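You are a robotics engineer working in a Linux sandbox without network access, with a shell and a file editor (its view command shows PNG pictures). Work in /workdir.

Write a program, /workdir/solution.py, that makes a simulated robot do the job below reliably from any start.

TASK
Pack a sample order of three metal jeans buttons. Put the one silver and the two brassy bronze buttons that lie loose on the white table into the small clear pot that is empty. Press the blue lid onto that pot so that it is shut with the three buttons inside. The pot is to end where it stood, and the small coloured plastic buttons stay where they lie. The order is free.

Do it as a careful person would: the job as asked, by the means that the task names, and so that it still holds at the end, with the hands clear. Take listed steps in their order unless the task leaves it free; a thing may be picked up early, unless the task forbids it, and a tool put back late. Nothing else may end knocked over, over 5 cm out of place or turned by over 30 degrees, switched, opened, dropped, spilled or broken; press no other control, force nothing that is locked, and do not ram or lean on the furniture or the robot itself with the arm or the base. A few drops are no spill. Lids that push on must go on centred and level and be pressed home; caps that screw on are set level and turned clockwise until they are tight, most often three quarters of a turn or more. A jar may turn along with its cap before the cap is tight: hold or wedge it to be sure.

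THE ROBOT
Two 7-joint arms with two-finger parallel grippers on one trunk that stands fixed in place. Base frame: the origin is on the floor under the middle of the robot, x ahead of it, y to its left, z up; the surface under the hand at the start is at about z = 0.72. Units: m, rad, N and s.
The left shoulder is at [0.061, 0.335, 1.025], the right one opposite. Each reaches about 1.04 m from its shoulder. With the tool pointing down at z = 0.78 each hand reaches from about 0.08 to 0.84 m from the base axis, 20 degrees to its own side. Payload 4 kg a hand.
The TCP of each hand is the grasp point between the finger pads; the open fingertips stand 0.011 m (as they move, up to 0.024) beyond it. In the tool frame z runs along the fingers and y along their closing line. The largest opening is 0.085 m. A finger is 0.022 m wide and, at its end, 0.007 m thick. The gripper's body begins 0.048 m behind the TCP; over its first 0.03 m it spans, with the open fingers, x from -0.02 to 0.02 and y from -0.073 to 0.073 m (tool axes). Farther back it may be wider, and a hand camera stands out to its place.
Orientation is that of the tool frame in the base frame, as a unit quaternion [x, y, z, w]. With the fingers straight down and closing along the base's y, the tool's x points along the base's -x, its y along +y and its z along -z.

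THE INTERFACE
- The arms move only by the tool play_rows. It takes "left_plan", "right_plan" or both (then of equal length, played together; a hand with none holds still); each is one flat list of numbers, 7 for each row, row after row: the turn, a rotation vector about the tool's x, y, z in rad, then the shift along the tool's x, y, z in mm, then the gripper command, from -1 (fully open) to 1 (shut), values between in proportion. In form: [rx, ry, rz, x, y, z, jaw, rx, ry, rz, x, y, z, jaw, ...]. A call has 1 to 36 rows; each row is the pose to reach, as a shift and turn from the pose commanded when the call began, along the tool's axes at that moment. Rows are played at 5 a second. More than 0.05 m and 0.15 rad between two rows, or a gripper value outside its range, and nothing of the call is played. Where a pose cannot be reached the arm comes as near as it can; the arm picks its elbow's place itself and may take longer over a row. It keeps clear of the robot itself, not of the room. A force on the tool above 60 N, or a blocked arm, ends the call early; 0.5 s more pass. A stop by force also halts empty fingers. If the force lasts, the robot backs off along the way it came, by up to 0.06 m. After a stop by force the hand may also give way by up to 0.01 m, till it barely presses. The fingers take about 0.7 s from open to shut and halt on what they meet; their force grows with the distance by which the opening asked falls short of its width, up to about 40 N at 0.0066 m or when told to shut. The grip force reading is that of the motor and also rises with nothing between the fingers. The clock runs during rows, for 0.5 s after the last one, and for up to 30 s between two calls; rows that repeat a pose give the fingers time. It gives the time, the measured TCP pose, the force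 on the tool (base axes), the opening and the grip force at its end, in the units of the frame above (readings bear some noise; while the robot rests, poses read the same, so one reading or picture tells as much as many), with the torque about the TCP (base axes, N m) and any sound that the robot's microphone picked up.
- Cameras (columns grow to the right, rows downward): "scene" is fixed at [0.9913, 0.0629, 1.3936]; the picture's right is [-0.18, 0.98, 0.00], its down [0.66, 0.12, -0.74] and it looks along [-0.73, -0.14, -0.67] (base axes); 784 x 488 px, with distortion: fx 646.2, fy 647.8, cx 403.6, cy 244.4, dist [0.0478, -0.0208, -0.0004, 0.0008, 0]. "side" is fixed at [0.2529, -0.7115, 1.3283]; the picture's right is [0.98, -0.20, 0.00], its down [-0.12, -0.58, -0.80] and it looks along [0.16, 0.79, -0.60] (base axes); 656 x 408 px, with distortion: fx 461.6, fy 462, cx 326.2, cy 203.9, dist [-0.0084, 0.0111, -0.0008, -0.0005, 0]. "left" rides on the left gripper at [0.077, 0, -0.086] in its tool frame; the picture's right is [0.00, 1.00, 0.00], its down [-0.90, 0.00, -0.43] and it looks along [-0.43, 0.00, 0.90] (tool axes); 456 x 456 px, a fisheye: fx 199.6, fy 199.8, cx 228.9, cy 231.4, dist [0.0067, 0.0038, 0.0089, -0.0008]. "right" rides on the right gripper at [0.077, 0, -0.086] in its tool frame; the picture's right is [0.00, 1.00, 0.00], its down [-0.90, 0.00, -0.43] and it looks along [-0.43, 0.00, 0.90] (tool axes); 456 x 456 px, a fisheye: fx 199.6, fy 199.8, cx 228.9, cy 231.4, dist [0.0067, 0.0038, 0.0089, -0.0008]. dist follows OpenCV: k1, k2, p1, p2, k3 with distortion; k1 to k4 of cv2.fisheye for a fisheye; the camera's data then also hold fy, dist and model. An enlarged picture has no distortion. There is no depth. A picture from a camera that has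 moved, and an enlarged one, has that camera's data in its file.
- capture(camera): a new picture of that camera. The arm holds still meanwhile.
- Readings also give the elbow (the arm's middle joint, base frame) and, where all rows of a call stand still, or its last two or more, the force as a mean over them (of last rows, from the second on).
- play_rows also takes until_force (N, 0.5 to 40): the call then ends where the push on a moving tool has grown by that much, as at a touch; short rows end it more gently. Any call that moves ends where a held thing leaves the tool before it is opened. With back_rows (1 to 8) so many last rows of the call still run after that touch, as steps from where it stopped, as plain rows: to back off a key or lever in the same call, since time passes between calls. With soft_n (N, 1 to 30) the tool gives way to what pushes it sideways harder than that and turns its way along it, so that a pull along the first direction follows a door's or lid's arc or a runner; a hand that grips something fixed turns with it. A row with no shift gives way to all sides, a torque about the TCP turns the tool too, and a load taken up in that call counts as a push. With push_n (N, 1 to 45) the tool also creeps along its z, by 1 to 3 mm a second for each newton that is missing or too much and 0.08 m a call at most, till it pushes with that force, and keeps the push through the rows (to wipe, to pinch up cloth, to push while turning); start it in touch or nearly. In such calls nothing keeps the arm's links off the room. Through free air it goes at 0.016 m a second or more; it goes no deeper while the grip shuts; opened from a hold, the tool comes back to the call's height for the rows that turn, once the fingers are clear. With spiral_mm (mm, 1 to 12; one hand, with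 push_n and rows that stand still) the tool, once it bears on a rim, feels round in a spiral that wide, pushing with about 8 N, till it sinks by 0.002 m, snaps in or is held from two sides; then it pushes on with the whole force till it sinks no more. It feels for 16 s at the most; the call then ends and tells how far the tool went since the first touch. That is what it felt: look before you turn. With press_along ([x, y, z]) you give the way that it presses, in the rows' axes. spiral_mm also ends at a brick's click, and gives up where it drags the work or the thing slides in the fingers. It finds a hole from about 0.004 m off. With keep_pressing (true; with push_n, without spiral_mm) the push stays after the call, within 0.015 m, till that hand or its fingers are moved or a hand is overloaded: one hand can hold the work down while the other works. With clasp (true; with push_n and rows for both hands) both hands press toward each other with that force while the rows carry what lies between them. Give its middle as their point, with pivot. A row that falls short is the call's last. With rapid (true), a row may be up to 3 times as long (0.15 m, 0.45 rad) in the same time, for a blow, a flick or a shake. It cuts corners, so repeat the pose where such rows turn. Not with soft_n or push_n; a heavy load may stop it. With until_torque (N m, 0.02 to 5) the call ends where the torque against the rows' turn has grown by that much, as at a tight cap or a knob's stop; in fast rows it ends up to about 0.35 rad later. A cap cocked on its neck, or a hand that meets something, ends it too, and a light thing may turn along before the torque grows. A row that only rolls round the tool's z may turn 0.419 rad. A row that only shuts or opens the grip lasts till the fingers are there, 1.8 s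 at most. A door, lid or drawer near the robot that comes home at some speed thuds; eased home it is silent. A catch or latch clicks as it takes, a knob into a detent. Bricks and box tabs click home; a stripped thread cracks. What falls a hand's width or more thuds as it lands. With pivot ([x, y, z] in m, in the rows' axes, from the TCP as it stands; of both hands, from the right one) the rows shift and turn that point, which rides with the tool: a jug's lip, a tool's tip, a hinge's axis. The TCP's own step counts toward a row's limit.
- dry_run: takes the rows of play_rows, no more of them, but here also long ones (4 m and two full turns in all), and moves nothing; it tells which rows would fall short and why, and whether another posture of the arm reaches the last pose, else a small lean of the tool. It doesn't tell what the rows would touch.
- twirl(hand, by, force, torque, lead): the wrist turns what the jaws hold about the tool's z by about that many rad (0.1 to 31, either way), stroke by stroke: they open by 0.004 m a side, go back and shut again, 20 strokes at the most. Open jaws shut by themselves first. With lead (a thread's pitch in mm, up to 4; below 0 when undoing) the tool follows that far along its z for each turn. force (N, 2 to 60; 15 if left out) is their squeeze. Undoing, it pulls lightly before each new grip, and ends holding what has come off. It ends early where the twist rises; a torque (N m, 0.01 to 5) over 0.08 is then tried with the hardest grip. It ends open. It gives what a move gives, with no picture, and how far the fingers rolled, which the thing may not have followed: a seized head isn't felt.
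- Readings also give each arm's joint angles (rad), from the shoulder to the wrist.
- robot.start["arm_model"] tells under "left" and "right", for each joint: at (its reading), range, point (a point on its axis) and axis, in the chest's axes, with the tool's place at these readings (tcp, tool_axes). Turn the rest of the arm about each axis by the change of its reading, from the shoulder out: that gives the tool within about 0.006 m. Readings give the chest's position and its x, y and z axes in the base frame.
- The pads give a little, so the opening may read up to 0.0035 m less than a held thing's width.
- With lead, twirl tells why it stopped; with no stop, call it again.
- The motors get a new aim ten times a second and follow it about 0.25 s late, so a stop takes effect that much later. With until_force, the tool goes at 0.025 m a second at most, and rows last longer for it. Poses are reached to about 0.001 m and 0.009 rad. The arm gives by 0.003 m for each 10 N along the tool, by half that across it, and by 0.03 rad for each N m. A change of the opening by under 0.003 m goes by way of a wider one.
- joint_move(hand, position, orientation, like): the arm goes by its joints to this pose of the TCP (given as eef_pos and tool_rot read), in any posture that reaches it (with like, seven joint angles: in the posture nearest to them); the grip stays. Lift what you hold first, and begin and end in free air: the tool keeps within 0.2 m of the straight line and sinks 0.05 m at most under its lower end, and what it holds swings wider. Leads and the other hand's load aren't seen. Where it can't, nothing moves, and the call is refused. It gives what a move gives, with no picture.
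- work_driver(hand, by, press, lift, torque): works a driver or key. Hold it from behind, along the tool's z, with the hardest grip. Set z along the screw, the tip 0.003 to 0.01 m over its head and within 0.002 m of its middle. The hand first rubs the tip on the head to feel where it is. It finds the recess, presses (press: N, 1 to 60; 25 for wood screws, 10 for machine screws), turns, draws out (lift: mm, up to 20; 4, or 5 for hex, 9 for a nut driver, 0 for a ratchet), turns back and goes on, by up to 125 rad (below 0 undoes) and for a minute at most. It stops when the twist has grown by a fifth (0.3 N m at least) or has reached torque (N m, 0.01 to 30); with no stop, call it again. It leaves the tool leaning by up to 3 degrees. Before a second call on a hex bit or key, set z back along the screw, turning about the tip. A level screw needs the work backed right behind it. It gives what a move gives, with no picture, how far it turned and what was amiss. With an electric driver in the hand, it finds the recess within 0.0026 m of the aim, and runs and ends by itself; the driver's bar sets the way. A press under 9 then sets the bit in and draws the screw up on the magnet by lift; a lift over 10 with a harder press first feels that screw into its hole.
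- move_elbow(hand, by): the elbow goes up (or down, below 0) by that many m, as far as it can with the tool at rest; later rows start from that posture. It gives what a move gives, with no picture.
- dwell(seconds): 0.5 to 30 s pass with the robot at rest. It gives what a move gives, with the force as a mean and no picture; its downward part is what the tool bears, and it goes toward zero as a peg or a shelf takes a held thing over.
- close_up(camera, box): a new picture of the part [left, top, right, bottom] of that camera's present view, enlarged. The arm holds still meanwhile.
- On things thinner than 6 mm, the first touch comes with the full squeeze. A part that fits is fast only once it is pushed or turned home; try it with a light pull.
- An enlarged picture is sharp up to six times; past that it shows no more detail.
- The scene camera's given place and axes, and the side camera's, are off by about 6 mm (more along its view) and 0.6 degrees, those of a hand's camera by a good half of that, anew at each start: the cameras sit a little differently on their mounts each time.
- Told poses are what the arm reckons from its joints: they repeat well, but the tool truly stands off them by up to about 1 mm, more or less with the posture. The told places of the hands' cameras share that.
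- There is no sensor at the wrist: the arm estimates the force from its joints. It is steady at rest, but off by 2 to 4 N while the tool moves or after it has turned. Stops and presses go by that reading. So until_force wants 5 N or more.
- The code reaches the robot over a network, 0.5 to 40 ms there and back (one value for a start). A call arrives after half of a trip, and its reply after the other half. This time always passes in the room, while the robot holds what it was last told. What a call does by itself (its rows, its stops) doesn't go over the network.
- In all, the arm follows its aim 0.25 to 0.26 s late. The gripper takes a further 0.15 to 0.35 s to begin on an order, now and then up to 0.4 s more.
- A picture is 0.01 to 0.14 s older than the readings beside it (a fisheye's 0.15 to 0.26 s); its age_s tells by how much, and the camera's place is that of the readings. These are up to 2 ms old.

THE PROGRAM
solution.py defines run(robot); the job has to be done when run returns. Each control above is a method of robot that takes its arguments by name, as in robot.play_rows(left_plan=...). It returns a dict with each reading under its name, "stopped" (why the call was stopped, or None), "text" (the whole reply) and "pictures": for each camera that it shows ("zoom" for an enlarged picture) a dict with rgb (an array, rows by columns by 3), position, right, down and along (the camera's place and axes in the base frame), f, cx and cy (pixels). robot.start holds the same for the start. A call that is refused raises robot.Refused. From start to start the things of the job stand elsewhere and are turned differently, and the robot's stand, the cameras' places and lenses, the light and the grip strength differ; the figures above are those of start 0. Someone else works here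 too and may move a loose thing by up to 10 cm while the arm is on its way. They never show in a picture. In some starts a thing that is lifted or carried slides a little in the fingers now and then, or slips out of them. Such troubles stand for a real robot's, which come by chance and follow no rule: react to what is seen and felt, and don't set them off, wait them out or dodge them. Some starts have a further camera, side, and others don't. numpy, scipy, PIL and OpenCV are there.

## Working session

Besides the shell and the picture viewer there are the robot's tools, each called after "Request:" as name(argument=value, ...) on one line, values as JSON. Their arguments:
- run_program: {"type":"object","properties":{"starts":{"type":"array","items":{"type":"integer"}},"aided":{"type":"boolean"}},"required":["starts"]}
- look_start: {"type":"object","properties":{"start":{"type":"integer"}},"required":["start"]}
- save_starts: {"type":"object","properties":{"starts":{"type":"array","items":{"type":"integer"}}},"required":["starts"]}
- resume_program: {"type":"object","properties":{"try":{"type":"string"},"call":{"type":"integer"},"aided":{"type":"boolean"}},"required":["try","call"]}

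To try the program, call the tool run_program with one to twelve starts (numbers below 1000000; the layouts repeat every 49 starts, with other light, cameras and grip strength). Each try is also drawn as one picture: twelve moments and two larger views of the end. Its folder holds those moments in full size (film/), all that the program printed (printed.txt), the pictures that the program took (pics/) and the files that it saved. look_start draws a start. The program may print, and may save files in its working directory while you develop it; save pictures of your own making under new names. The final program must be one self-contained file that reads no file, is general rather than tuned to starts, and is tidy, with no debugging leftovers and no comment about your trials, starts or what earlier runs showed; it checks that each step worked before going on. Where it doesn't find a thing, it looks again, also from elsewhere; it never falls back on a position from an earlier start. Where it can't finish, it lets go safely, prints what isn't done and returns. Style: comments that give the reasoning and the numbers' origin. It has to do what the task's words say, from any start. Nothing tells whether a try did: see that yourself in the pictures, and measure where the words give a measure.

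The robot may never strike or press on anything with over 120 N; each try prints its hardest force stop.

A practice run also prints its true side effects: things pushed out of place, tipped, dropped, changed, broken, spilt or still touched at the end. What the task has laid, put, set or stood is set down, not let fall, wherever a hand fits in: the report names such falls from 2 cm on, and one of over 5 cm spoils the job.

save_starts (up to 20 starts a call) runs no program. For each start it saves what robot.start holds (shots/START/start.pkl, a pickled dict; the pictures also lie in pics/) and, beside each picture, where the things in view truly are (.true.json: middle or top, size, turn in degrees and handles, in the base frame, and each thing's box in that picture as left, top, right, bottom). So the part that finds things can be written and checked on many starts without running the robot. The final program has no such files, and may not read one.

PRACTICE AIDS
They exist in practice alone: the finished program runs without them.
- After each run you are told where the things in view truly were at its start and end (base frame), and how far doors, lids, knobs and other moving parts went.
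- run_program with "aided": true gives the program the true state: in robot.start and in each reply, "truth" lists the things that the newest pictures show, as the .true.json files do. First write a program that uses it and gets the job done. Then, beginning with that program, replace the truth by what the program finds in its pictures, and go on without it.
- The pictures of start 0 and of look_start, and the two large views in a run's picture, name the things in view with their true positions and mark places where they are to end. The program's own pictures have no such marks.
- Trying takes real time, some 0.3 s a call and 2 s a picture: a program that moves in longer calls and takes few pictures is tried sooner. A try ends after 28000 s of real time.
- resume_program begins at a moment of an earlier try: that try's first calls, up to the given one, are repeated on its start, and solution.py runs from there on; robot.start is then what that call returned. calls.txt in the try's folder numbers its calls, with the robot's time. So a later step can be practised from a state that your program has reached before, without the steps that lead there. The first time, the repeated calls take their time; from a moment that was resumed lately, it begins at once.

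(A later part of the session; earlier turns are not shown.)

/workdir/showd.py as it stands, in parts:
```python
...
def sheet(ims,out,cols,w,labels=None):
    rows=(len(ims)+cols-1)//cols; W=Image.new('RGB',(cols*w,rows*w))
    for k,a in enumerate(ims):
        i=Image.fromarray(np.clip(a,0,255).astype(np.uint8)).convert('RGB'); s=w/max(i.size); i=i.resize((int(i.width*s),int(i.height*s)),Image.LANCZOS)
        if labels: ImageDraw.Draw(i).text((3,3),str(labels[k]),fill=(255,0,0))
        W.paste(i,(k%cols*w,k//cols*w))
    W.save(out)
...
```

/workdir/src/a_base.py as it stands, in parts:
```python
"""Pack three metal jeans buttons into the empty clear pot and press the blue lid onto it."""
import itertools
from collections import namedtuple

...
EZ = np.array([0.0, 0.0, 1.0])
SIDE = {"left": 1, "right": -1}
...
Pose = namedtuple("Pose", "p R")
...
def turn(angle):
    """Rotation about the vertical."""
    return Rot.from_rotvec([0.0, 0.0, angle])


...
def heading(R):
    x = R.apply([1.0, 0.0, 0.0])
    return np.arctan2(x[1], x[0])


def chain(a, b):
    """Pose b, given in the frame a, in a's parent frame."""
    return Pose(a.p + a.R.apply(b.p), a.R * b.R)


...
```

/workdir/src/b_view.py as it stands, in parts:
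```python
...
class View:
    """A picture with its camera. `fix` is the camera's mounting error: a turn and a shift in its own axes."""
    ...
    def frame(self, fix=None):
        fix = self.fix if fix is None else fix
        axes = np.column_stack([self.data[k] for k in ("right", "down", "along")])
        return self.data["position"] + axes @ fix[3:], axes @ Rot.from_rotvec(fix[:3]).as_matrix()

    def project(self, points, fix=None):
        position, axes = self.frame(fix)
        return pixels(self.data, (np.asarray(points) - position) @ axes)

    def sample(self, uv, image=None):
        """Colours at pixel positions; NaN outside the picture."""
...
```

```bash
cd /workdir; cat src/b_view.py; cat e7.py; cat showd.py; cat summ.py; ls; ls runs; nproc
```

```text
# ---------------------------------------------------------------- pictures
class View:
    """A picture with its camera. `fix` is the camera's mounting error: a turn and a shift in its own axes."""

    def __init__(self, picture, fix=None):
        self.rgb = np.asarray(picture["rgb"])[:, :, :3].astype(np.float32)
        self.data = picture
        self.fix = np.zeros(6) if fix is None else fix

    def frame(self, fix=None):
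        fix = self.fix if fix is None else fix
        axes = np.column_stack([self.data[k] for k in ("right", "down", "along")])
        return self.data["position"] + axes @ fix[3:], axes @ Rot.from_rotvec(fix[:3]).as_matrix()

    def project(self, points, fix=None):
        position, axes = self.frame(fix)
        return pixels(self.data, (np.asarray(points) - position) @ axes)

    def sample(self, uv, image=None):
        """Colours at pixel positions; NaN outside the picture."""
        image = self.rgb if image is None else image
        grid = uv.reshape(-1, uv.shape[-2], 2).astype(np.float32)
        values = cv2.remap(image, grid[..., 0], grid[..., 1], cv2.INTER_LINEAR,
                           borderMode=cv2.BORDER_CONSTANT, borderValue=(np.nan,) * 4)
        return values.reshape(uv.shape[:-1] + image.shape[2:])


def pixels(camera, local):
    """Pixel positions of points given in the camera's axes, by OpenCV's lens models."""
    x, y, z = np.moveaxis(local, -1, 0)
    if camera.get("model") == "fisheye":
        r = np.hypot(x, y) + 1e-12
        theta = np.arctan2(r, z)
        scale = theta * np.polyval(np.r_[np.asarray(camera["dist"])[::-1], 1.0], theta ** 2) / r
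        x, y = x * scale, y * scale
    else:
        z = np.maximum(z, 1e-4)
        x, y = x / z, y / z
        if camera.get("dist") is not None:
            k1, k2, p1, p2, k3 = camera["dist"]
            r2 = np.minimum(x * x + y * y, 1.5)        # the polynomial holds only inside the picture
            k = 1 + r2 * (k1 + r2 * (k2 + r2 * k3))
            x, y = x * k + 2 * p1 * x * y + p2 * (r2 + 2 * x * x), y * k + p1 * (r2 + 2 * y * y) + 2 * p2 * x * y
    return np.stack([camera["cx"] + camera["f"] * x, camera["cy"] + camera.get("fy", camera["f"]) * y], -1)


def viewpoint(hand, target, distance, yaw=0.0, lean=(0.0, 0.0)):
    """A pose whose camera sees the target from that distance, in the part of the picture that the fingers leave free.

    The optical axis is 25 degrees off the tool's z; a ray 13 degrees off it passes well above the fingertips."""
    R = Rot.from_rotvec([*lean, 0.0]) * turn(yaw) * FORWARD
    ray = np.array([-np.sin(np.radians(13)), 0.0, np.cos(np.radians(13))])
    return leaned(hand, Pose(target - R.apply(CAMERA + distance * ray), R), target)


class Eyes:
    """Takes pictures with the hand cameras."""

    def __init__(self, arms):
        self.arms = arms
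        self.fix = {h: np.zeros(6) for h in SIDE}

    def wide(self, hand):
        return View(self.arms.robot.capture(camera=hand)["pictures"][hand], self.fix[hand])

    def close(self, hand, centre, radius):
        """An enlarged picture of the level disc of that radius around the centre."""
        lens, tool = self.arms.robot.start["pictures"][hand], self.arms.measured(hand)
        angles = np.linspace(0, 2 * np.pi, 24)
        ring = centre + radius * np.column_stack([np.cos(angles), np.sin(angles), 0 * angles])
        uv = pixels(lens, (tool.R.inv().apply(ring - tool.p) - CAMERA) @ CAMERA_AXES)
        height, width = np.shape(lens["rgb"])[:2]
        # Farther out than 0.12 of the picture from its edge, an undistorted crop would be mostly periphery.
        low = np.clip(uv.min(0), (0.12 * width, 0.12 * height), (0.8 * width, 0.8 * height))
        high = np.clip(uv.max(0), low + 24, (0.88 * width, 0.88 * height))
        reply = self.arms.robot.close_up(camera=hand, box=[int(v) for v in (*low, *high)])
        return View(reply["pictures"]["zoom"], self.fix[hand])

    def look_from(self, hand, pose, centre, radius):
        # Two rows at rest: the arm follows 0.25 s late, and the picture is up to 0.26 s old.
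        self.arms.travel(hand, pose, hold=2)
        return self.close(hand, centre, radius)

import pickle
def grip(side,t,l):
    u=np.array([0,side,0.]); f=np.array([1.,0,0])
    up=np.cos(l)*EZ-np.sin(l)*f; x=np.cos(l)*f+np.sin(l)*EZ
    z=-(np.sin(t)*u+np.cos(t)*up); inward=-np.cos(t)*u+np.sin(t)*up
    h0=0.0008+0.0084*np.sin(t)*np.cos(l); L=min(0.022,(0.009-h0)/max(np.sin(l),1e-3))
    contact=u*0.05+EZ*(h0+L/2*np.sin(l))
    return Pose(contact-x*(L/2-0.011)-inward*0.0042-z*0.0237,Rot.from_matrix(np.c_[x,np.cross(z,x),z]))
def hands(G,F,gap): return {h:chain(F,Pose(G[h].p+[0,SIDE[h]*gap,0],G[h].R)) for h in SIDE}
def choose(lid,ly,pot,py):
    out=[]
    for k in range(-2,3):
        a=quarter(py)+k*np.pi/2
        if abs(a)>np.radians(68): continue
        cost=np.degrees(abs(a))**2/8; G={}; tl={}
        for h in SIDE:
            best=None
            for t in range(10,41,5):
                for l in range(0,41,5):
                    g=grip(SIDE[h],*np.radians([t,l]))
                    d=max(stretch(h,chain(Pose(c,turn(y)),g)) for c,y in((lid,ly),(np.r_[pot[:2],0.765],a)))
                    c=(t-25)**2+(l-20)**2/2+(max(0,d-0.69)*1000)**2
                    if best is None or c<best[0]: best=(c,g,(t,l,round(float(d),3)))
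            cost+=best[0]; G[h]=best[1]; tl[h]=best[2]
        out.append((cost,a,G,tl))
    return sorted(out,key=lambda o:o[0])
class Spy:
    def __init__(s,r): s.r=r; s.start=r.start; s.Refused=r.Refused; s.truth={}; s.note(r.start)
    def note(s,rep):
        T=rep.get('truth') or []; s.last=T
        for n in {t['name'] for t in T}: s.truth[n]=[t for t in T if t['name']==n]
    def __getattr__(s,n):
        def f(**k):
            rep=getattr(s.r,n)(**k); s.note(rep); return rep
        return f
def run(robot):
    robot=Spy(robot); A=Arms(robot); E=Eyes(A); D=[]
    def keep(tag,h,v): D.append(dict(tag=tag,hand=h,pic=v.data,truth=robot.last,tool=(A.measured(h).p,A.measured(h).R.as_quat()),aim=A.aim[h].p))
    def tr(n): t=robot.truth[n][0]; return np.array(t['centre']),np.radians(t['yaw'])
    try:
        for h in SIDE: A.park(h)
        for h,s in SIDE.items():
            lid,ly=tr('pot lid'); lid[2]=0.725
            for yaw,lean in ((-80,(0,0)),(0,(0.35,0)),(0,(0,0.25)),(80,(-0.3,0)),(140,(0,0)),(20,(0,-0.4))):
                keep('cal',h,E.look_from(h,viewpoint(h,lid,0.22,np.radians(yaw)*-s,lean),lid,0.085))
            for x,y in ((0.64,0.0),(0.36,0.05)) if s>0 else ((0.64,-0.25),(0.36,-0.17),(0.36,-0.42)):
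                A.travel(h,Pose(np.array([x-0.077,y,0.92]),FORWARD),hold=2); keep('survey',h,E.wide(h))
            pot,py=tr('stock pot'); pot[2]=0.765
            keep('pot',h,E.look_from(h,viewpoint(h,pot,0.19),pot,0.085))
            for n in ('20 mm jeans button','17 mm bronze jeans button'):
                for t in list(robot.truth.get(n,[])):
                    c=np.array(t['centre'])
                    if c[0]<0.65 and (c[1]>-0.1)==(s>0): keep('button',h,E.look_from(h,viewpoint(h,c,0.17),c,0.03))
            if s>0:
                for t in robot.truth.get('sorting pot',[])[:1]:
                    c=np.array(t['centre']); c[2]=0.765; keep('sorting',h,E.look_from(h,viewpoint(h,c,0.22),c,0.085))
            A.park(h)
        lid,ly=tr('pot lid'); lid[2]=0.72; ly=quarter(ly); pot,py=tr('stock pot')
        opts=choose(lid,ly,pot,py); _,a,G,tl=opts[0]; print(round(np.degrees(a)),tl)
        for h in SIDE: A.set_opening(h,0)
        F=lambda z:Pose(lid+EZ*z,turn(ly))
        A.move(hands(G,F(0.12),0.05)); A.move(hands(G,F(0.02),0.008),step=0.03); A.move(hands(G,F(0),0.008),step=0.005); A.move(hands(G,F(0),-0.004),step=0.002)
        def carry(a,b,step):
            H=[hands(G,f,-0.004) for f in between(a,b,step,0.06)+[b,b]]; A.play({h:[x[h] for x in H] for h in SIDE})
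        W=Pose(np.r_[pot[:2],0.777]-turn(a).apply([0.115,0,0]),turn(a))
        carry(F(0),F(0.057),0.012); carry(F(0.057),W,0.025)
        for h in SIDE:
            keep('heldwide',h,E.wide(h)); keep('heldpot',h,E.close(h,np.r_[pot[:2],0.765],0.075)); keep('heldlid',h,E.close(h,W.p,0.075))
        W2=Pose(np.r_[pot[:2],0.777],turn(a)); carry(W,W2,0.02)
        for h in SIDE: keep('over',h,E.close(h,W2.p,0.085))
    finally:
        pickle.dump(D,open('data.pkl','wb'))
import pickle,sys,numpy as np
from PIL import Image,ImageDraw
def sheet(ims,out,cols,w,labels=None):
    rows=(len(ims)+cols-1)//cols; W=Image.new('RGB',(cols*w,rows*w))
    for k,a in enumerate(ims):
        i=Image.fromarray(np.clip(a,0,255).astype(np.uint8)).convert('RGB'); s=w/max(i.size); i=i.resize((int(i.width*s),int(i.height*s)),Image.LANCZOS)
        if labels: ImageDraw.Draw(i).text((3,3),str(labels[k]),fill=(255,0,0))
        W.paste(i,(k%cols*w,k//cols*w))
    W.save(out)
if __name__=='__main__':
    D=pickle.load(open(sys.argv[1]+'/data.pkl','rb'))
    sheet([d['pic']['rgb'] for d in D],'v/a.png',7,260,[d['tag']+' '+d['hand'] for d in D])
import json,glob,pickle,sys
from PIL import Image
import numpy as np
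def truth(s):
    T={}
    for f in glob.glob(f'shots/{s}/pics/*.true.json'):
        for t in json.load(open(f))['things']:
            T[(t['name'],tuple(t.get('centre',t.get('top',[0]))))]=t
    return list(T.values())
if __name__=='__main__':
  for s in range(30):
    d=pickle.load(open(f'shots/{s}/start.pkl','rb'))
    print('==',s,d['left_eef_pos'],d['right_eef_pos'],d['left_tool_rot'],d['chest position'],list(d['pictures']), d['pictures']['scene']['position'], d['pictures']['scene']['rgb'].shape,d['pictures']['left']['rgb'].shape,d['pictures']['left']['f'],d['pictures']['left']['model'])
    for t in sorted(truth(s),key=lambda t:t['name']):
        print('   ',t['name'],t.get('centre'),t.get('size'),t.get('yaw'),t.get('tilt'),t.get('foot_top_z'))
devlib.py
e1.py
e2.py
e3.py
e4.py
e5.py
e6.py
e7.py
mont.py
pics
reach.py
runs
shots
showd.py
solution.py
src
start0
summ.py
v
003_start0
004_start0
005_start0
006_start0
007_start0
008_start0
009_start0
009_start147
009_start196
009_start245
009_start49
009_start98
010_start0
011_start11
011_start21
011_start24
012_start21
013_start1
013_start21
014_start11
014_start15
014_start17
014_start2
014_start20
014_start24
014_start26
014_start3
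014_start5
014_start9
2
```

```bash
cd /workdir; python showd.py runs/014_start5; python - <<'E'
import pickle
D=pickle.load(open('runs/014_start5/data.pkl','rb'))
for d in D: print(d['tag'],d['hand'],d['pic']['rgb'].shape,round(d['pic']['f'],1))
print(D[0]['pic'].keys()); 
for t in D[0]['truth'][:3]: print(t)
E
```

```text
cal left (456, 456, 3) 510.2
cal left (456, 456, 3) 521.2
cal left (456, 456, 3) 497.9
cal left (456, 456, 3) 517.9
cal left (456, 456, 3) 506.3
cal left (456, 456, 3) 525.0
survey left (456, 456, 3) 199.6
survey left (456, 456, 3) 199.6
pot left (456, 456, 3) 427.6
button left (456, 456, 3) 1217.1
sorting left (456, 456, 3) 521.2
cal right (456, 456, 3) 506.6
cal right (456, 456, 3) 519.8
cal right (456, 456, 3) 504.9
cal right (456, 456, 3) 505.2
cal right (456, 456, 3) 506.3
cal right (456, 456, 3) 525.8
survey right (456, 456, 3) 199.6
survey right (456, 456, 3) 199.6
survey right (456, 456, 3) 199.6
pot right (456, 456, 3) 418.4
button right (456, 456, 3) 1219.1
button right (456, 456, 3) 1217.1
heldwide left (456, 456, 3) 199.6
heldpot left (456, 456, 3) 389.7
heldlid left (456, 456, 3) 426.0
heldwide right (456, 456, 3) 199.6
heldpot right (456, 456, 3) 396.1
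heldlid right (456, 456, 3) 429.8
over left (456, 456, 3) 370.0
over right (456, 456, 3) 372.3
dict_keys(['position', 'right', 'down', 'along', 'f', 'cx', 'cy', 'age_s', 'rgb'])
{'name': '20 mm jeans button', 'centre': [0.446, -0.117, 0.724], 'size': [0.02, 0.019, 0.009], 'yaw': -73.0, 'tilt': 0, 'foot_top_z': [0.72, 0.729]}
{'name': 'stock pot', 'centre': [0.647, -0.119, 0.742], 'size': [0.094, 0.094, 0.045], 'yaw': -78.0, 'tilt': 0, 'foot_top_z': [0.72, 0.765]}
{'name': '17 mm bronze jeans button', 'centre': [0.337, -0.195, 0.724], 'size': [0.017, 0.016, 0.008], 'yaw': 155.0, 'tilt': 0, 'foot_top_z': [0.72, 0.728]}
```

View /workdir/v/a.png

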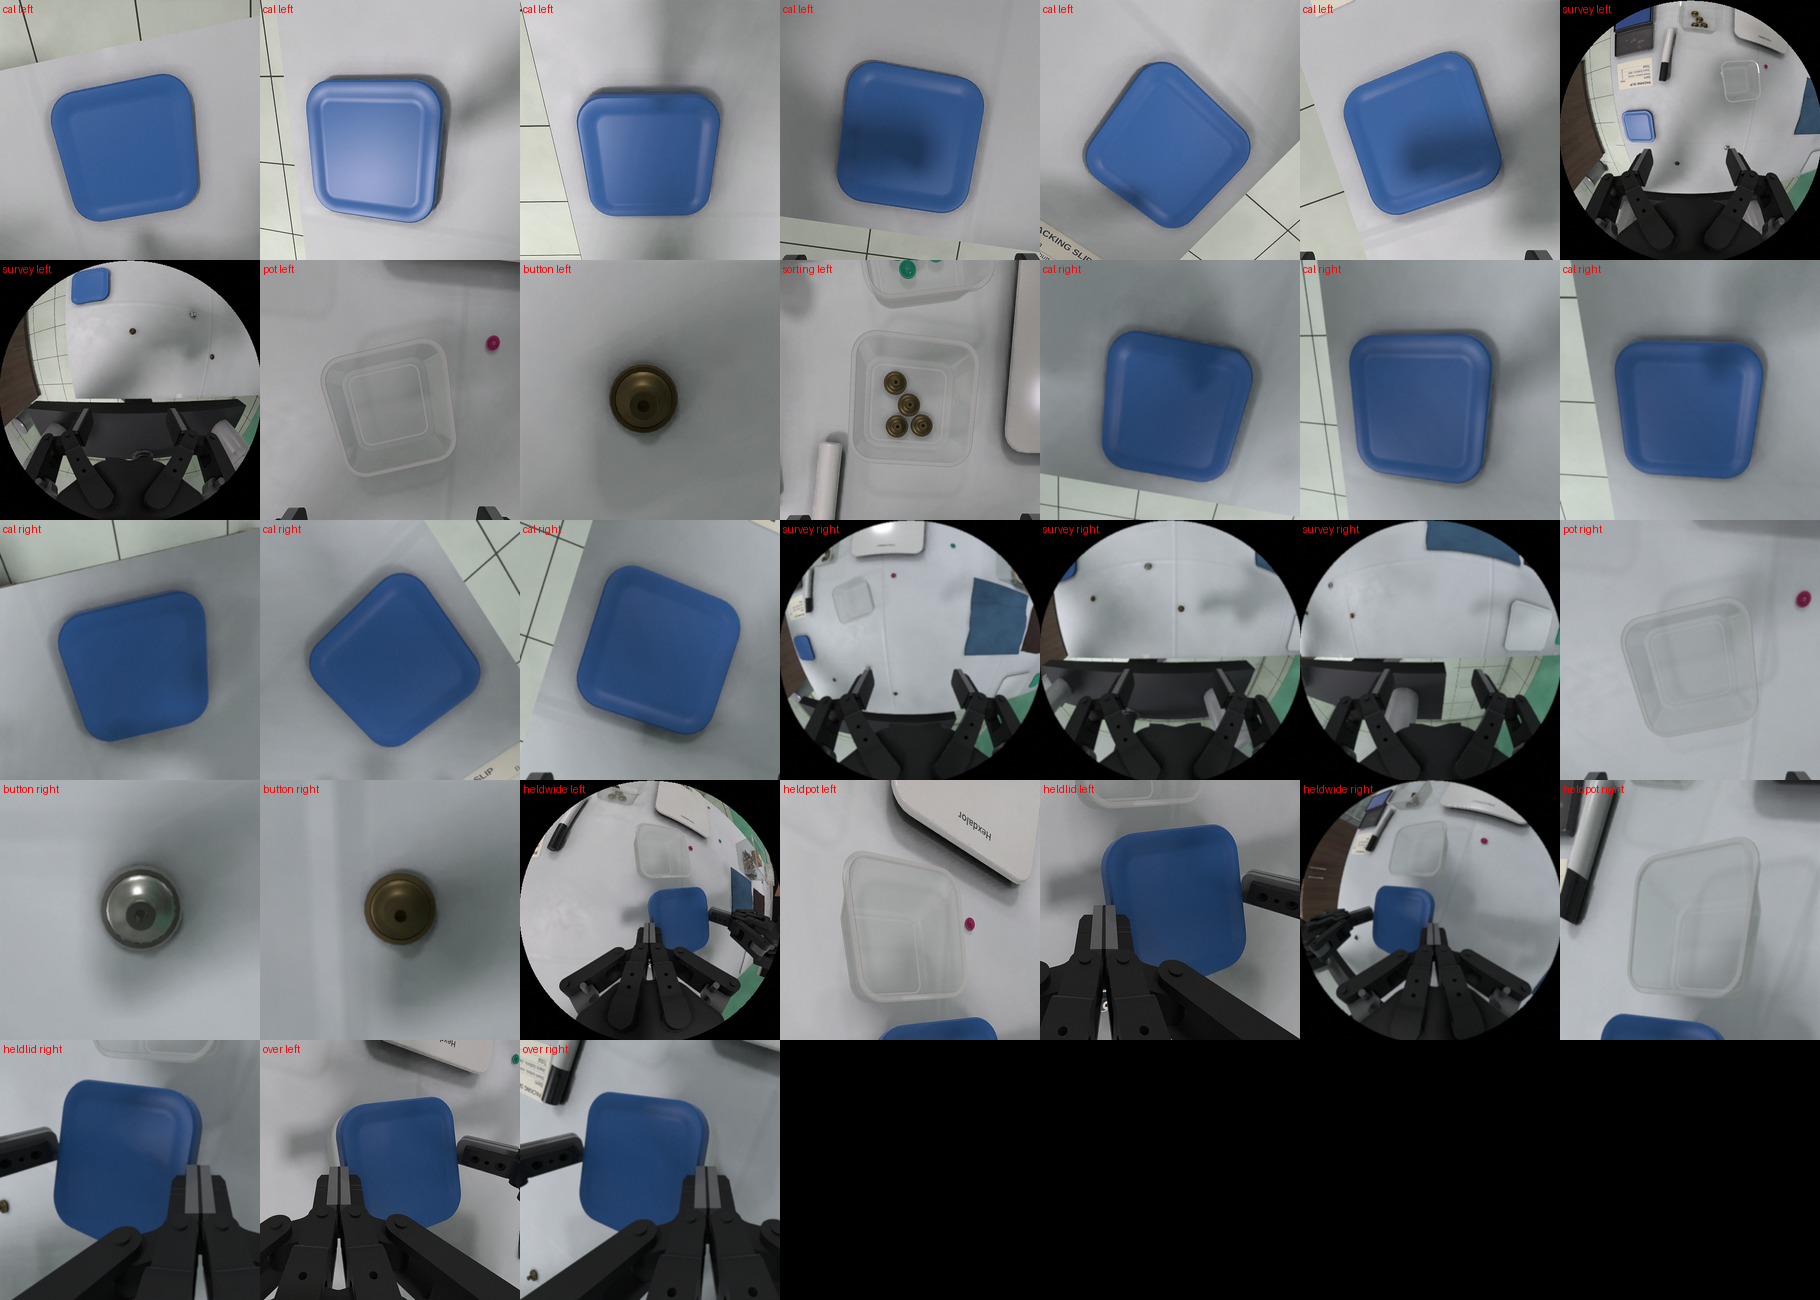

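```bash
cd /workdir; cat > dv.py <<'E'
import pickle,glob,sys,time,numpy as np
from showd import sheet
def load(parts):
    g={}
    exec(compile(''.join(open('src/'+p+'.py').read() for p in parts),'sol','exec'),g); return g
def sets():
    for f in sorted(glob.glob('runs/01[34]_start*/data.pkl'),key=lambda f:int(f.split('start')[1].split('/')[0])):
        yield int(f.split('start')[1].split('/')[0]),pickle.load(open(f,'rb'))
def tru(d,n):
    return [t for t in d['truth'] if t['name']==n]
E
python - <<'E'
from dv import *
import cv2
D=pickle.load(open('runs/014_start5/data.pkl','rb'))
ims=[]
for k in (1,2):
    a=D[k]['pic']['rgb'].astype(np.float32)
    ims+= [cv2.resize(a[100:260,220:380],None,fx=4,fy=4,interpolation=cv2.INTER_NEAREST), cv2.resize(np.dstack([(a[...,2]-a[...,0])*2+40]*3)[100:260,220:380],None,fx=4,fy=4,interpolation=cv2.INTER_NEAREST)]
for k in (8,20,24,27):
    a=D[k]['pic']['rgb'].astype(np.float32); m=np.median(a[150:350,150:350].reshape(-1,3),0)
    ims.append((a-m)*4+128)
sheet(ims,'v/a.png',4,480)
E
```

```text
(no output)
```

View /workdir/v/a.png

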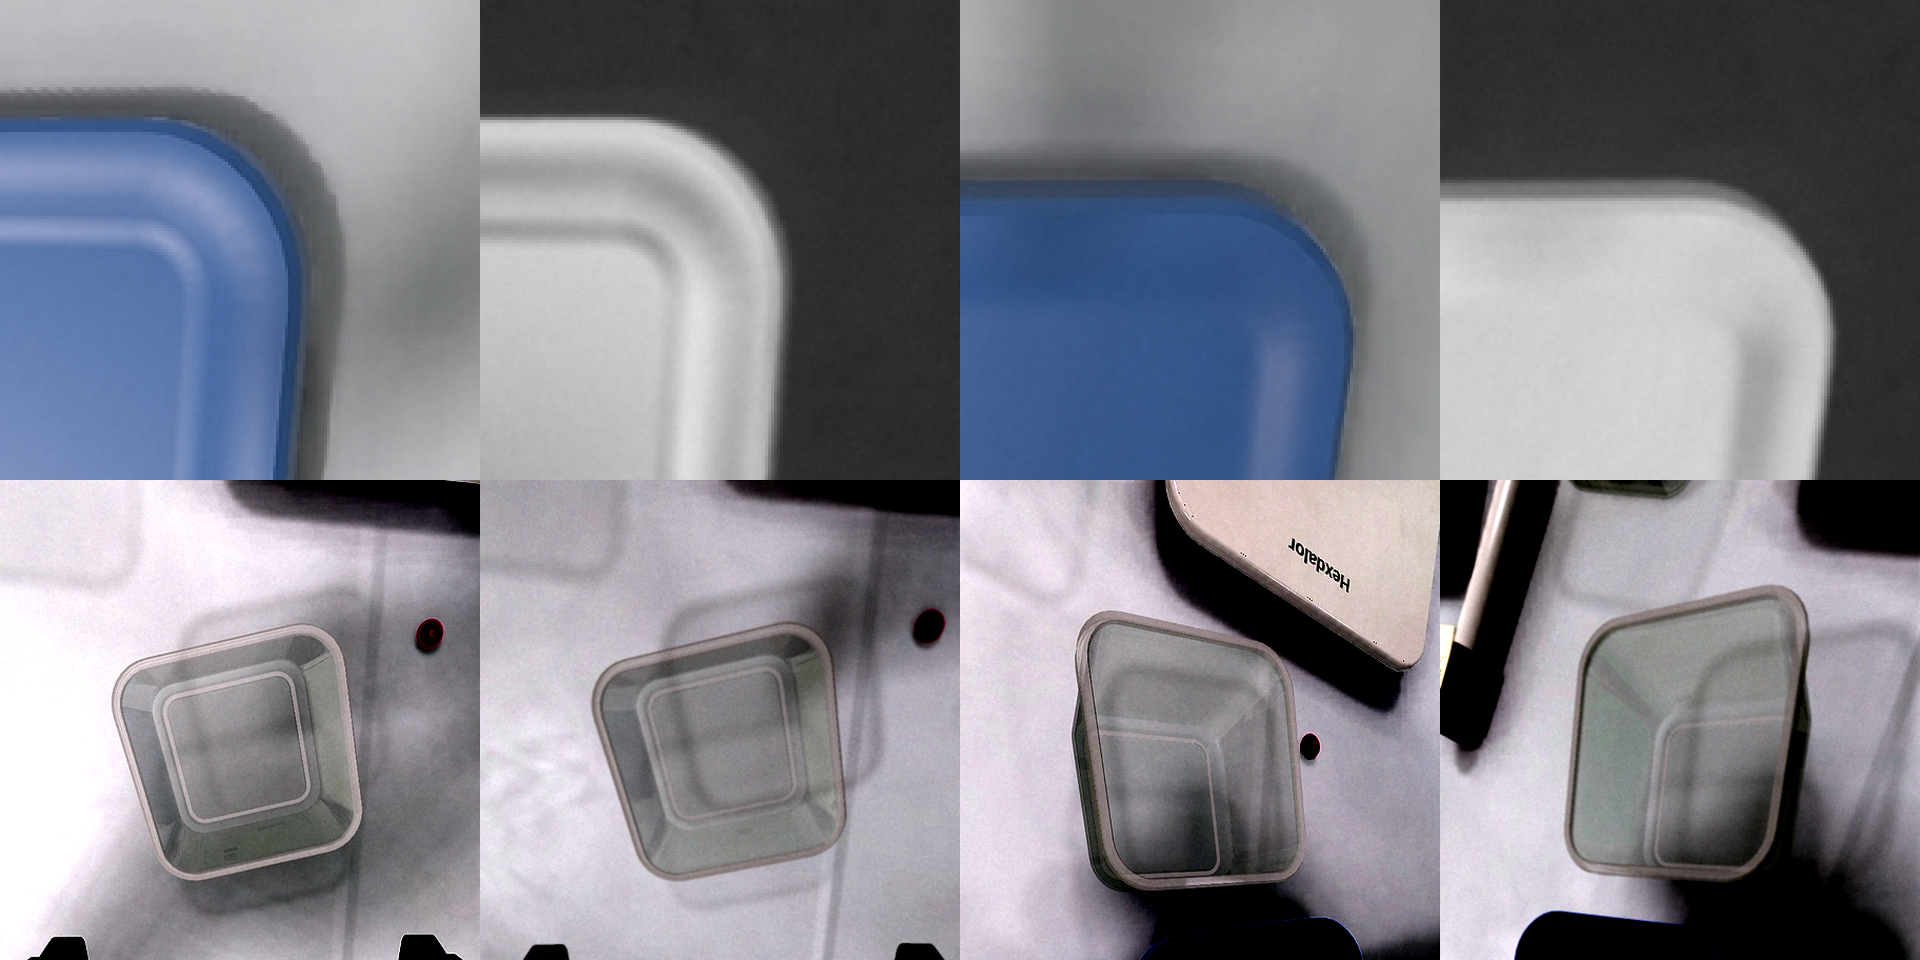

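```bash
cd /workdir; cat > src/c_fit.py <<'E'


# ---------------------------------------------------------------- fitting outlines
def outline(half, radius, spacing=0.002):
    """Points around a level rounded square, and the outward normals there."""
    flat = half - radius
    along = np.linspace(-flat, flat, int(2 * flat / spacing) + 1)
    angles = np.linspace(0, np.pi / 2, int(radius * np.pi / 2 / spacing) + 2)[1:-1]
    normals = np.concatenate([np.ones(len(along)), np.exp(1j * angles)])
    points = np.concatenate([half + 1j * along, flat * (1 + 1j) + radius * np.exp(1j * angles)])
    return [np.concatenate([np.column_stack([(v * 1j ** k).real, (v * 1j ** k).imag, 0 * v.real]) for k in range(4)])
            for v in (points, normals)]


def place(pose, points):
    return pose.p + points @ pose.R.as_matrix().T


def across(view, pose, points, normals, offsets, image=None):
    """The picture along each point's normal: an array of points by offsets (by colours)."""
    return view.sample(view.project(place(pose, points[:, None] + normals[:, None] * offsets[:, None])), image)


def marks(view, pose, points, normals, found):
    """Edges found at these offsets from model points, as (point, pixel, normal in the picture)."""
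    good = np.isfinite(found)
    points, normals = points[good], normals[good]
    edge = points + normals * found[good, None]
    uv = view.project(place(pose, edge))
    tangent = view.project(place(pose, edge + 1e-4 * np.cross(EZ, normals))) - uv
    tangent /= np.linalg.norm(tangent, axis=1, keepdims=True)
    # Scaled so that a miss comes out in metres at the thing's distance.
    scale = np.linalg.norm(pose.p - view.frame()[0]) / view.data["f"]
    return points, uv, tangent[:, ::-1] * [scale, -scale]


Fit = namedtuple("Fit", "pose support")     # support: for each view, the share of the outline that agrees


def fit(views, pose, find, reaches, sigma, camera=None):
    """Moves the pose till the model's outline lies on the edges that `find` picks within each reach in turn.

    sigma: how far each of the pose's shifts and turns (base axes) may stray; 0 holds it.
    camera: the same for a mounting error that all the views share; it is then fitted too, in place."""
    sigma = np.r_[sigma, np.zeros(6) if camera is None else camera]
    free, start, x = sigma > 0, pose, np.zeros(12)
    fix = views[0].fix.copy()

    def apply(values):
        x[free] = values * sigma[free]
        if camera is not None:
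            views[0].fix[:] = fix + x[6:]
        return Pose(start.p + x[:3], Rot.from_rotvec(x[3:6]) * start.R)

    def misses(pose):
        return [((view.project(place(pose, points)) - uv) * normal).sum(1) for view, (points, uv, normal) in zip(views, seen)]

    values = np.zeros(free.sum())
    for reach in reaches:
        seen = [find(view, pose, reach) for view in views]
        # Neighbouring edge points err together, by about 0.2 mm; outliers are what lies a fifth of the reach off.
        values = optimize.least_squares(lambda v: np.concatenate([*misses(apply(v)), v * 0.0002]) / max(0.0002, reach / 6),
                                        values, loss="cauchy", max_nfev=12).x
        pose = apply(values)
    return Fit(pose, [np.sum(abs(miss) < 0.0006) / len(LID_EDGE[0]) for miss in misses(pose)])


# ---------------------------------------------------------------- the lid
LID_HALF, LID_HEIGHT = 0.05, 0.0094
LID_EDGE = outline(LID_HALF, 0.021)
LID_PROFILE = np.array([[0.0, 0.0], [0.0, 0.007], [0.003, LID_HEIGHT]])     # inset and height of its side


def blueness(view):
    """Blue less red, with the table's white taken as neutral: shadows on the table then leave it at zero."""
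    red, green, blue = np.moveaxis(view.rgb, -1, 0)
    pale = (abs(blue - red) < 0.2 * green) & (green > 0.6 * np.percentile(green, 90))
    balance = np.median(blue[pale] / red[pale]) if pale.any() else 1.0
    return blue - balance * red


def lid_edges(view, pose, reach):
    """The lid's silhouette: the outermost place along each normal where the blue ends."""
    points, normals = LID_EDGE
    eye = pose.R.inv().apply(view.frame()[0] - pose.p)
    out = ((eye - points) * normals).sum(1)
    inset, height = LID_PROFILE[np.argmin((LID_PROFILE[:, 0] + out[:, None]) / (eye[2] - LID_PROFILE[:, 1]), 1)].T
    points = points - normals * inset[:, None] + EZ * height[:, None]
    offsets = np.linspace(-reach - 0.002, reach, 61)
    blue = across(view, pose, points, normals, offsets, blueness(view))
    # A third of the top's blue, as the side that makes the edge is darker than the top.
    level = np.maximum(np.max(blue, 1, keepdims=True) / 3, 12.0)
    ends = (blue[:, :-1] >= level) & (blue[:, 1:] < level)
    k = np.argmin(np.where(ends, abs(offsets[:-1]), np.inf), 1)
    rows = np.arange(len(k))
    a, b = blue[rows, k], blue[rows, k + 1]
    with np.errstate(all="ignore"):
        found = offsets[k] + (offsets[1] - offsets[0]) * (a - level[:, 0]) / (a - b)
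    return marks(view, pose, points, normals, np.where(ends.any(1), found, np.nan))


FLAT = np.array([0.05, 0.05, 0, 0, 0, 0.5])                 # a thing that stands on the table
MOUNT = np.array([0.007] * 3 + [0.004] * 3)                 # the hand cameras' told error
E
cat > t1.py <<'E'
from dv import *
g=load(['a_base','b_view','c_fit']); globals().update(g)
out={}
for s,D in sets():
    line=f'{s:3d}'
    for h in SIDE:
        fix=np.zeros(6); V=[View(d['pic'],fix) for d in D if d['tag']=='cal' and d['hand']==h]
        if not V: continue
        t=[tru(d,'pot lid') for d in D if d['tag']=='cal'][0][0]
        P=Pose(np.r_[t['centre'][:2],0.72],turn(np.radians(t['yaw'])))
        t0=time.time()
        f=fit(V,P,lid_edges,[0.012,0.005,0.002,0.002],FLAT,MOUNT)
        rms=[]
        for v in V:
            pts,uv,n=lid_edges(v,f.pose,0.002); m=((v.project(place(f.pose,pts))-uv)*n).sum(1); rms.append(m)
        m=np.concatenate(rms)*1000
        print(s,h,'dxy',np.round((f.pose.p-P.p)[:2]*1000,2),'dyaw',round(np.degrees(heading(f.pose.R)-heading(P.R)),2),'fix',np.round(np.degrees(fix[:3]),2),np.round(fix[3:]*1000,1),'mean',m.mean().round(2),'sd',m.std().round(2),np.round(min(f.support),2),round(time.time()-t0,1))
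        out[s,h]=(fix,f.pose.p,f.pose.R.as_quat())
pickle.dump(out,open('cal.pkl','wb'))
E
python t1.py
```

```text
1 left dxy [ 0.32 -0.86] dyaw 1.69 fix [ 0.22  1.16 -1.82] [0.4 2.4 4.4] mean -0.02 sd 0.26 0.76 0.2
1 right dxy [1.96 0.27] dyaw -0.9 fix [-0.18 -0.45  0.72] [-2.7 -1.8 -2.2] mean 0.0 sd 0.66 0.41 0.2
2 left dxy [0.65 0.02] dyaw 0.99 fix [-0.18  0.25 -1.31] [-0.3  2.   0.4] mean -0.02 sd 0.27 0.77 0.2
2 right dxy [0.58 1.37] dyaw 0.64 fix [ 0.3   0.69 -0.52] [-1.3  6.  -3.1] mean -0.05 sd 0.54 0.48 0.2
3 left dxy [-0.19  0.56] dyaw 2.02 fix [-0.04  0.98 -1.78] [-2.8  0.1 -4.5] mean -0.02 sd 0.25 0.84 0.2
3 right dxy [-0.26 -0.6 ] dyaw 3.68 fix [-0.03  1.7  -3.08] [-5.6 -3.8 -3.8] mean -0.04 sd 0.53 0.46 0.2
5 left dxy [ 0.22 -0.05] dyaw 0.62 fix [-0.4   0.48 -0.19] [ 0.5 -0.  -3.9] mean -0.01 sd 0.26 0.91 0.2
5 right dxy [0.07 1.88] dyaw 1.38 fix [-0.1   0.43 -1.01] [-3.3  1.2  5.1] mean -0.05 sd 0.57 0.46 0.2
9 left dxy [-0.49  0.9 ] dyaw 0.26 fix [-0.11 -0.3  -0.16] [-0.7  1.  -0.3] mean 0.01 sd 0.22 0.97 0.2
9 right dxy [ 0.01 -0.13] dyaw -0.48 fix [-0.35 -0.14  0.45] [-0.2 -1.5  1.1] mean -0.01 sd 0.34 0.73 0.2
11 left dxy [-0.78  0.49] dyaw -3.41 fix [ 0.22 -1.32  2.69] [ 1.9  2.1 -0.9] mean 0.02 sd 0.34 0.52 0.2
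11 right dxy [0.79 1.84] dyaw 1.32 fix [-0.92  0.46 -1.07] [-1.4 -1.1 -4.7] mean -0.05 sd 0.55 0.22 0.2
15 left dxy [-0.24  0.08] dyaw 1.25 fix [-0.04  0.54 -0.83] [-1.3  1.   1.6] mean 0.0 sd 0.18 0.98 0.2
15 right dxy [0.8  1.71] dyaw 5.61 fix [ 0.14  2.77 -4.94] [-5.7  0.7 -0.5] mean -0.11 sd 0.8 0.23 0.2
17 left dxy [ 0.19 -0.23] dyaw -0.78 fix [-0.24 -0.24  0.88] [-0.4  1.6 -4.7] mean -0.0 sd 0.25 0.85 0.2
17 right dxy [ 1.48 -0.65] dyaw -0.22 fix [-0.1   0.13  0.22] [-0.2 -5.8 -2.2] mean -0.05 sd 0.5 0.48 0.2
20 left dxy [-0.03  0.27] dyaw 1.14 fix [-0.14  0.6  -0.94] [-2.2 -1.  -4.7] mean -0.01 sd 0.29 0.79 0.2
20 right dxy [-1.45  2.32] dyaw -0.13 fix [0.2  0.04 0.37] [-0.8  0.7  7.9] mean -0.07 sd 0.56 0.1 0.2
21 left dxy [-0.14  0.56] dyaw 1.44 fix [ 0.42  0.23 -1.12] [ 0.7  1.  -3.1] mean -0.03 sd 0.29 0.74 0.2
21 right dxy [-0.83 -0.09] dyaw -0.41 fix [-0.53  0.03  0.34] [-0.2 -0.6 -1.1] mean -0.04 sd 0.4 0.59 0.2
24 left dxy [0.27 0.11] dyaw 0.49 fix [-0.04  0.08 -0.44] [-0.   0.7 -3.8] mean -0.02 sd 0.21 0.79 0.2
24 right dxy [-0.42  0.73] dyaw -1.07 fix [ 0.28 -0.42  1.14] [0.6 0.5 7.3] mean -0.09 sd 0.54 0.66 0.2
26 left dxy [-0.05  0.39] dyaw -0.81 fix [ 0.03 -0.07  0.67] [ 2.8 -5.   4.7] mean 0.06 sd 0.47 0.42 0.2
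26 right dxy [0.21 1.  ] dyaw 2.41 fix [ 0.37  1.19 -2.31] [-1.7 -0.4  5.7] mean -0.03 sd 0.37 0.71 0.2
```

```bash
cd /workdir; python - <<'E'
s=open('src/c_fit.py').read()
a=s.index('Fit = namedtuple'); b=s.index('# ---------------------------------------------------------------- the lid')
s=s[:a]+'''class Unknown:
    """Six numbers (a turn, then a shift) that a fit may change, and how far each is expected to stray."""

    def __init__(self, turns, shifts):
        self.sigma = np.maximum(np.r_[np.broadcast_to(turns, 3), np.broadcast_to(shifts, 3)], 1e-7)
        self.x = np.zeros(6)


def standing():
    """The freedom of a thing that stands level on the table."""
    return Unknown([0, 0, 0.3], [0.03, 0.03, 0])


def arm_error():
    """The tool truly stands off its told pose by up to 1 mm, differently in each posture."""
    return Unknown(0.0015, 0.0005)


def moved(pose, x):
    return chain(pose, Pose(x[3:], Rot.from_rotvec(x[:3])))


class Sight:
    """A thing in a picture. `find` picks its edges; it lies at `guess`, moved by `shift`; the camera has `errors`."""

    def __init__(self, view, find, guess, shift, errors=()):
        self.view, self.find, self.guess, self.shift, self.errors = view, find, guess, shift, errors
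        self.support = 0.0                  # the share of the outline that lies on an edge, after the fit

    @property
    def pose(self):
        return moved(self.guess, self.shift.x)

    def corrected(self):
        view = copy.copy(self.view)
        view.fix = view.fix + sum(e.x for e in self.errors)
        return view


def fit(sights, reaches):
    """Gauss-Newton on all the unknowns, till the outlines lie on the edges picked within each reach in turn."""
    unknowns = list({id(u): u for s in sights for u in (s.shift, *s.errors)}.values())
    columns = {id(u): slice(6 * k, 6 * k + 6) for k, u in enumerate(unknowns)}
    prior = np.concatenate([u.sigma for u in unknowns]) ** -2.0
    for reach in reaches:
        edges = [s.find(s.corrected(), s.pose, reach) for s in sights]
        for tolerance in np.maximum(reach * np.array([0.6, 0.3, 0.15, 0.15]), 0.00025):
            matrix, vector = np.diag(prior), -prior * np.concatenate([u.x for u in unknowns])
            for s, (points, uv, normals, count) in zip(sights, edges):
                view = s.corrected()
                miss, *nudged = [((view.project(place(moved(s.guess, s.shift.x + d[:6]), points), view.fix + d[6:]) - uv)
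                                  * normals).sum(1) for d in np.eye(13, 12, -1) * 1e-5]
                slopes = (np.array(nudged) - miss).T / 1e-5
                jacobian = np.zeros((len(miss), len(prior)))
                jacobian[:, columns[id(s.shift)]] = slopes[:, :6]
                for error in s.errors:
                    jacobian[:, columns[id(error)]] = slopes[:, 6:]
                # An edge point is good to 0.15 mm, but about ten neighbours err together. Outliers fade out.
                weights = (1 + (miss / tolerance) ** 2) ** -2 / 0.0005 ** 2
                matrix += jacobian.T @ (jacobian * weights[:, None])
                vector -= jacobian.T @ (miss * weights)
                s.support = np.sum(abs(miss) < 0.0006) / count
            for u, step in zip(unknowns, np.linalg.solve(matrix, vector).reshape(-1, 6)):
                u.x += step


'''+s[b:s.index('FLAT = ')].rstrip()+'\n'
s=s.replace('''    good = np.isfinite(found)
''','''    good, count = np.isfinite(found), len(found)
''').replace('[scale, -scale]\n','[scale, -scale], count\n').replace('as (point, pixel, normal in the picture)."""','as (points, pixels, normals in the picture, count tried)."""')
open('src/c_fit.py','w').write(s)
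s=open('src/a_base.py').read().replace('import itertools\n','import copy\nimport itertools\n'); open('src/a_base.py','w').write(s)
E
cat > t1.py <<'E'
from dv import *
g=load(['a_base','b_view','c_fit']); globals().update(g)
out={}; R=[]
for s,D in sets():
    for h in SIDE:
        V=[View(d['pic']) for d in D if d['tag']=='cal' and d['hand']==h]
        if not V: continue
        t=[tru(d,'pot lid') for d in D if d['tag']=='cal'][0][0]
        P=Pose(np.r_[t['centre'][:2],0.72],turn(np.radians(t['yaw'])))
        t0=time.time(); sh=standing(); m=Unknown(0.006,0.0035)
        S=[Sight(v,lid_edges,P,sh,(m,arm_error())) for v in V]
        fit(S,[0.012,0.005,0.002,0.002]); fix=m.x
        rms=[]
        for x in S:
            v=x.corrected(); pts,uv,n,_=lid_edges(v,x.pose,0.002); rms.append(((v.project(place(x.pose,pts))-uv)*n).sum(1))
        R.append([np.pad(r,(0,200-len(r)),constant_values=np.nan) for r in rms])
        mm=np.concatenate(rms)*1000
        print(s,h,'dxy',np.round(sh.x[3:5]*1000,2),'dyaw',round(np.degrees(sh.x[2]),2),'fix',np.round(np.degrees(fix[:3]),2),np.round(fix[3:]*1000,1),'mean',mm.mean().round(2),'sd',mm.std().round(2),np.round(min(x.support for x in S),2),'view',np.round([np.linalg.norm(x.errors[1].x[3:])*1000 for x in S],1),round(time.time()-t0,1))
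        out[s,h]=(fix,S[0].pose.p,S[0].pose.R.as_quat())
pickle.dump(out,open('cal.pkl','wb'))
np.set_printoptions(linewidth=200,suppress=True); print(np.round(np.nanmean(R,(0,1))[:46]*1000,2),len(LID_EDGE[0]))
E
python t1.py 2>&1 | grep -v Warn
```

```text
  np.set_printoptions(linewidth=200,suppress=True); print(np.round(np.nanmean(R,(0,1))[:46]*1000,2),len(LID_EDGE[0]))
1 left dxy [-0.8  -0.31] dyaw -0.12 fix [ 0.35  0.13 -0.25] [2.9 2.9 4.5] mean 0.0 sd 0.09 1.0 view [0.3 0.5 0.2 0.3 0.3 0.1] 0.2
1 right dxy [ 0.21 -2.01] dyaw 0.12 fix [-0.32 -0.18 -0.27] [-2.7 -2.  -2.3] mean -0.01 sd 0.13 1.0 view [0.3 0.6 0.4 0.9 0.6 1.1] 0.2
2 left dxy [ 0.11 -0.59] dyaw -0.12 fix [ 0.11 -0.32 -0.29] [1.  3.2 0.6] mean -0.0 sd 0.1 1.0 view [0.3 0.6 0.2 0.2 0.3 0.4] 0.2
2 right dxy [ 1.31 -0.68] dyaw 0.26 fix [-0.21  0.16 -0.3 ] [ 0.8  3.9 -3.6] mean -0.01 sd 0.12 1.0 view [0.4 0.8 0.3 0.6 0.4 0.6] 0.2
3 left dxy [0.54 0.22] dyaw 0.11 fix [ 0.15 -0.   -0.07] [-0.3  0.8 -4.4] mean 0.0 sd 0.1 1.0 view [0.3 0.3 0.3 0.3 0.2 0.1] 0.2
3 right dxy [-0.61  0.27] dyaw 0.5 fix [-0.14 -0.03 -0.29] [-0.9 -4.4 -4.1] mean -0.01 sd 0.11 1.0 view [0.4 0.8 0.4 0.7 0.4 0.5] 0.2
5 left dxy [-0.04 -0.22] dyaw 0.36 fix [-0.08  0.21  0.01] [ 1.4  1.3 -3.7] mean -0.0 sd 0.09 0.99 view [0.1 0.4 0.2 0.2 0.1 0.4] 0.2
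5 right dxy [ 1.79 -0.22] dyaw 0.68 fix [-0.46  0.08 -0.31] [-2.3 -0.4  4.6] mean -0.0 sd 0.11 1.0 view [0.4 0.8 0.4 0.8 0.3 0.5] 0.2
9 left dxy [0.93 0.51] dyaw 0.28 fix [-0.12 -0.22 -0.13] [-1.   1.  -0.3] mean 0.0 sd 0.09 1.0 view [0.2 0.4 0.1 0.6 0.2 0.2] 0.2
9 right dxy [ 0.  -0.1] dyaw 0.06 fix [ 0.01 -0.06 -0.1 ] [-0.  -0.1  1.3] mean -0.0 sd 0.1 1.0 view [0.2 0.5 0.1 0.3 0.3 0.4] 0.2
11 left dxy [0.32 0.76] dyaw -0.17 fix [ 0.2   0.07 -0.21] [-0.8  2.1 -1. ] mean 0.0 sd 0.08 1.0 view [0.2 0.6 0.3 0.4 0.3 0.4] 0.2
11 right dxy [ 2.28 -1.14] dyaw 0.23 fix [-0.4  -0.19 -0.13] [ 0.2  0.7 -4.4] mean -0.01 sd 0.2 0.96 view [0.6 0.6 0.2 0.3 0.5 0.9] 0.2
15 left dxy [0.04 0.18] dyaw 0.38 fix [ 0.02  0.14 -0.03] [-0.5  1.2  1.6] mean 0.0 sd 0.09 1.0 view [0.1 0.3 0.2 0.2 0.  0.3] 0.2
15 right dxy [ 1.62 -1.23] dyaw 0.3 fix [ 0.01  0.3  -0.1 ] [-0.2 -0.  -1.1] mean -0.02 sd 0.14 0.95 view [0.6 1.  0.6 1.1 0.5 0.9] 0.2
17 left dxy [-0.16 -0.16] dyaw 0.21 fix [-0.2   0.04 -0.07] [-0.6  1.8 -4.7] mean -0.0 sd 0.08 1.0 view [0.2 0.6 0.2 0.1 0.2 0.4] 0.2
17 right dxy [-0.66 -1.59] dyaw 0.19 fix [-0.22  0.13 -0.2 ] [ 0.2 -6.2 -2.4] mean -0.01 sd 0.13 1.0 view [0.3 0.7 0.2 0.6 0.3 0.5] 0.2
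20 left dxy [0.32 0.05] dyaw 0.09 fix [ 0.04 -0.1  -0.07] [-0.2 -0.3 -4.5] mean -0.0 sd 0.09 0.99 view [0.3 0.4 0.2 0.3 0.1 0.2] 0.2
20 right dxy [2.07 1.3 ] dyaw 0.5 fix [-0.4   0.06 -0.25] [-0.3 -1.6  7.2] mean -0.01 sd 0.12 1.0 view [0.5 0.5 0.4 0.6 0.4 0.8] 0.2
21 left dxy [0.58 0.21] dyaw 0.42 fix [ 0.32 -0.2  -0.14] [ 1.6  0.6 -3.2] mean -0.0 sd 0.09 1.0 view [0.3 0.5 0.4 0.2 0.6 0.1] 0.2
21 right dxy [-0.16  0.77] dyaw 0.2 fix [-0.48  0.07 -0.27] [ 0.3 -0.5 -1.2] mean -0.0 sd 0.1 1.0 view [0.2 0.6 0.2 0.7 0.5 0.4] 0.2
24 left dxy [ 0.16 -0.23] dyaw 0.19 fix [ 0.08 -0.21 -0.22] [ 0.9  1.2 -3.7] mean -0.0 sd 0.09 1.0 view [0.1 0.5 0.2 0.2 0.1 0.2] 0.2
24 right dxy [0.57 0.4 ] dyaw 0.33 fix [-0.27  0.09 -0.18] [-0.  -1.7  6.7] mean -0.02 sd 0.16 0.9 view [0.4 0.6 0.5 0.8 0.3 0.6] 0.2
26 left dxy [ 0.3  -0.12] dyaw -0.09 fix [ 0.   -0.12 -0.14] [ 3.7 -5.   4.9] mean 0.0 sd 0.1 0.99 view [0.3 0.8 0.4 0.8 0.5 0.7] 0.2
26 right dxy [ 0.81 -0.37] dyaw 0.24 fix [-0.01  0.08 -0.34] [ 0.9 -2.   5.3] mean -0.0 sd 0.1 1.0 view [0.4 0.7 0.3 0.6 0.3 0.7] 0.2
[-0.06 -0.04 -0.04 -0.04 -0.04 -0.05 -0.05 -0.04 -0.04 -0.04 -0.04 -0.05 -0.05 -0.03 -0.03 -0.05 -0.05 -0.04 -0.05 -0.05 -0.04 -0.04 -0.05 -0.05 -0.05 -0.04 -0.04 -0.04 -0.04 -0.05 -0.12 -0.07 -0.08
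 -0.04 -0.04 -0.01 -0.01  0.01  0.02  0.01  0.04  0.01  0.04 -0.01  0.02 -0.03] 184
```

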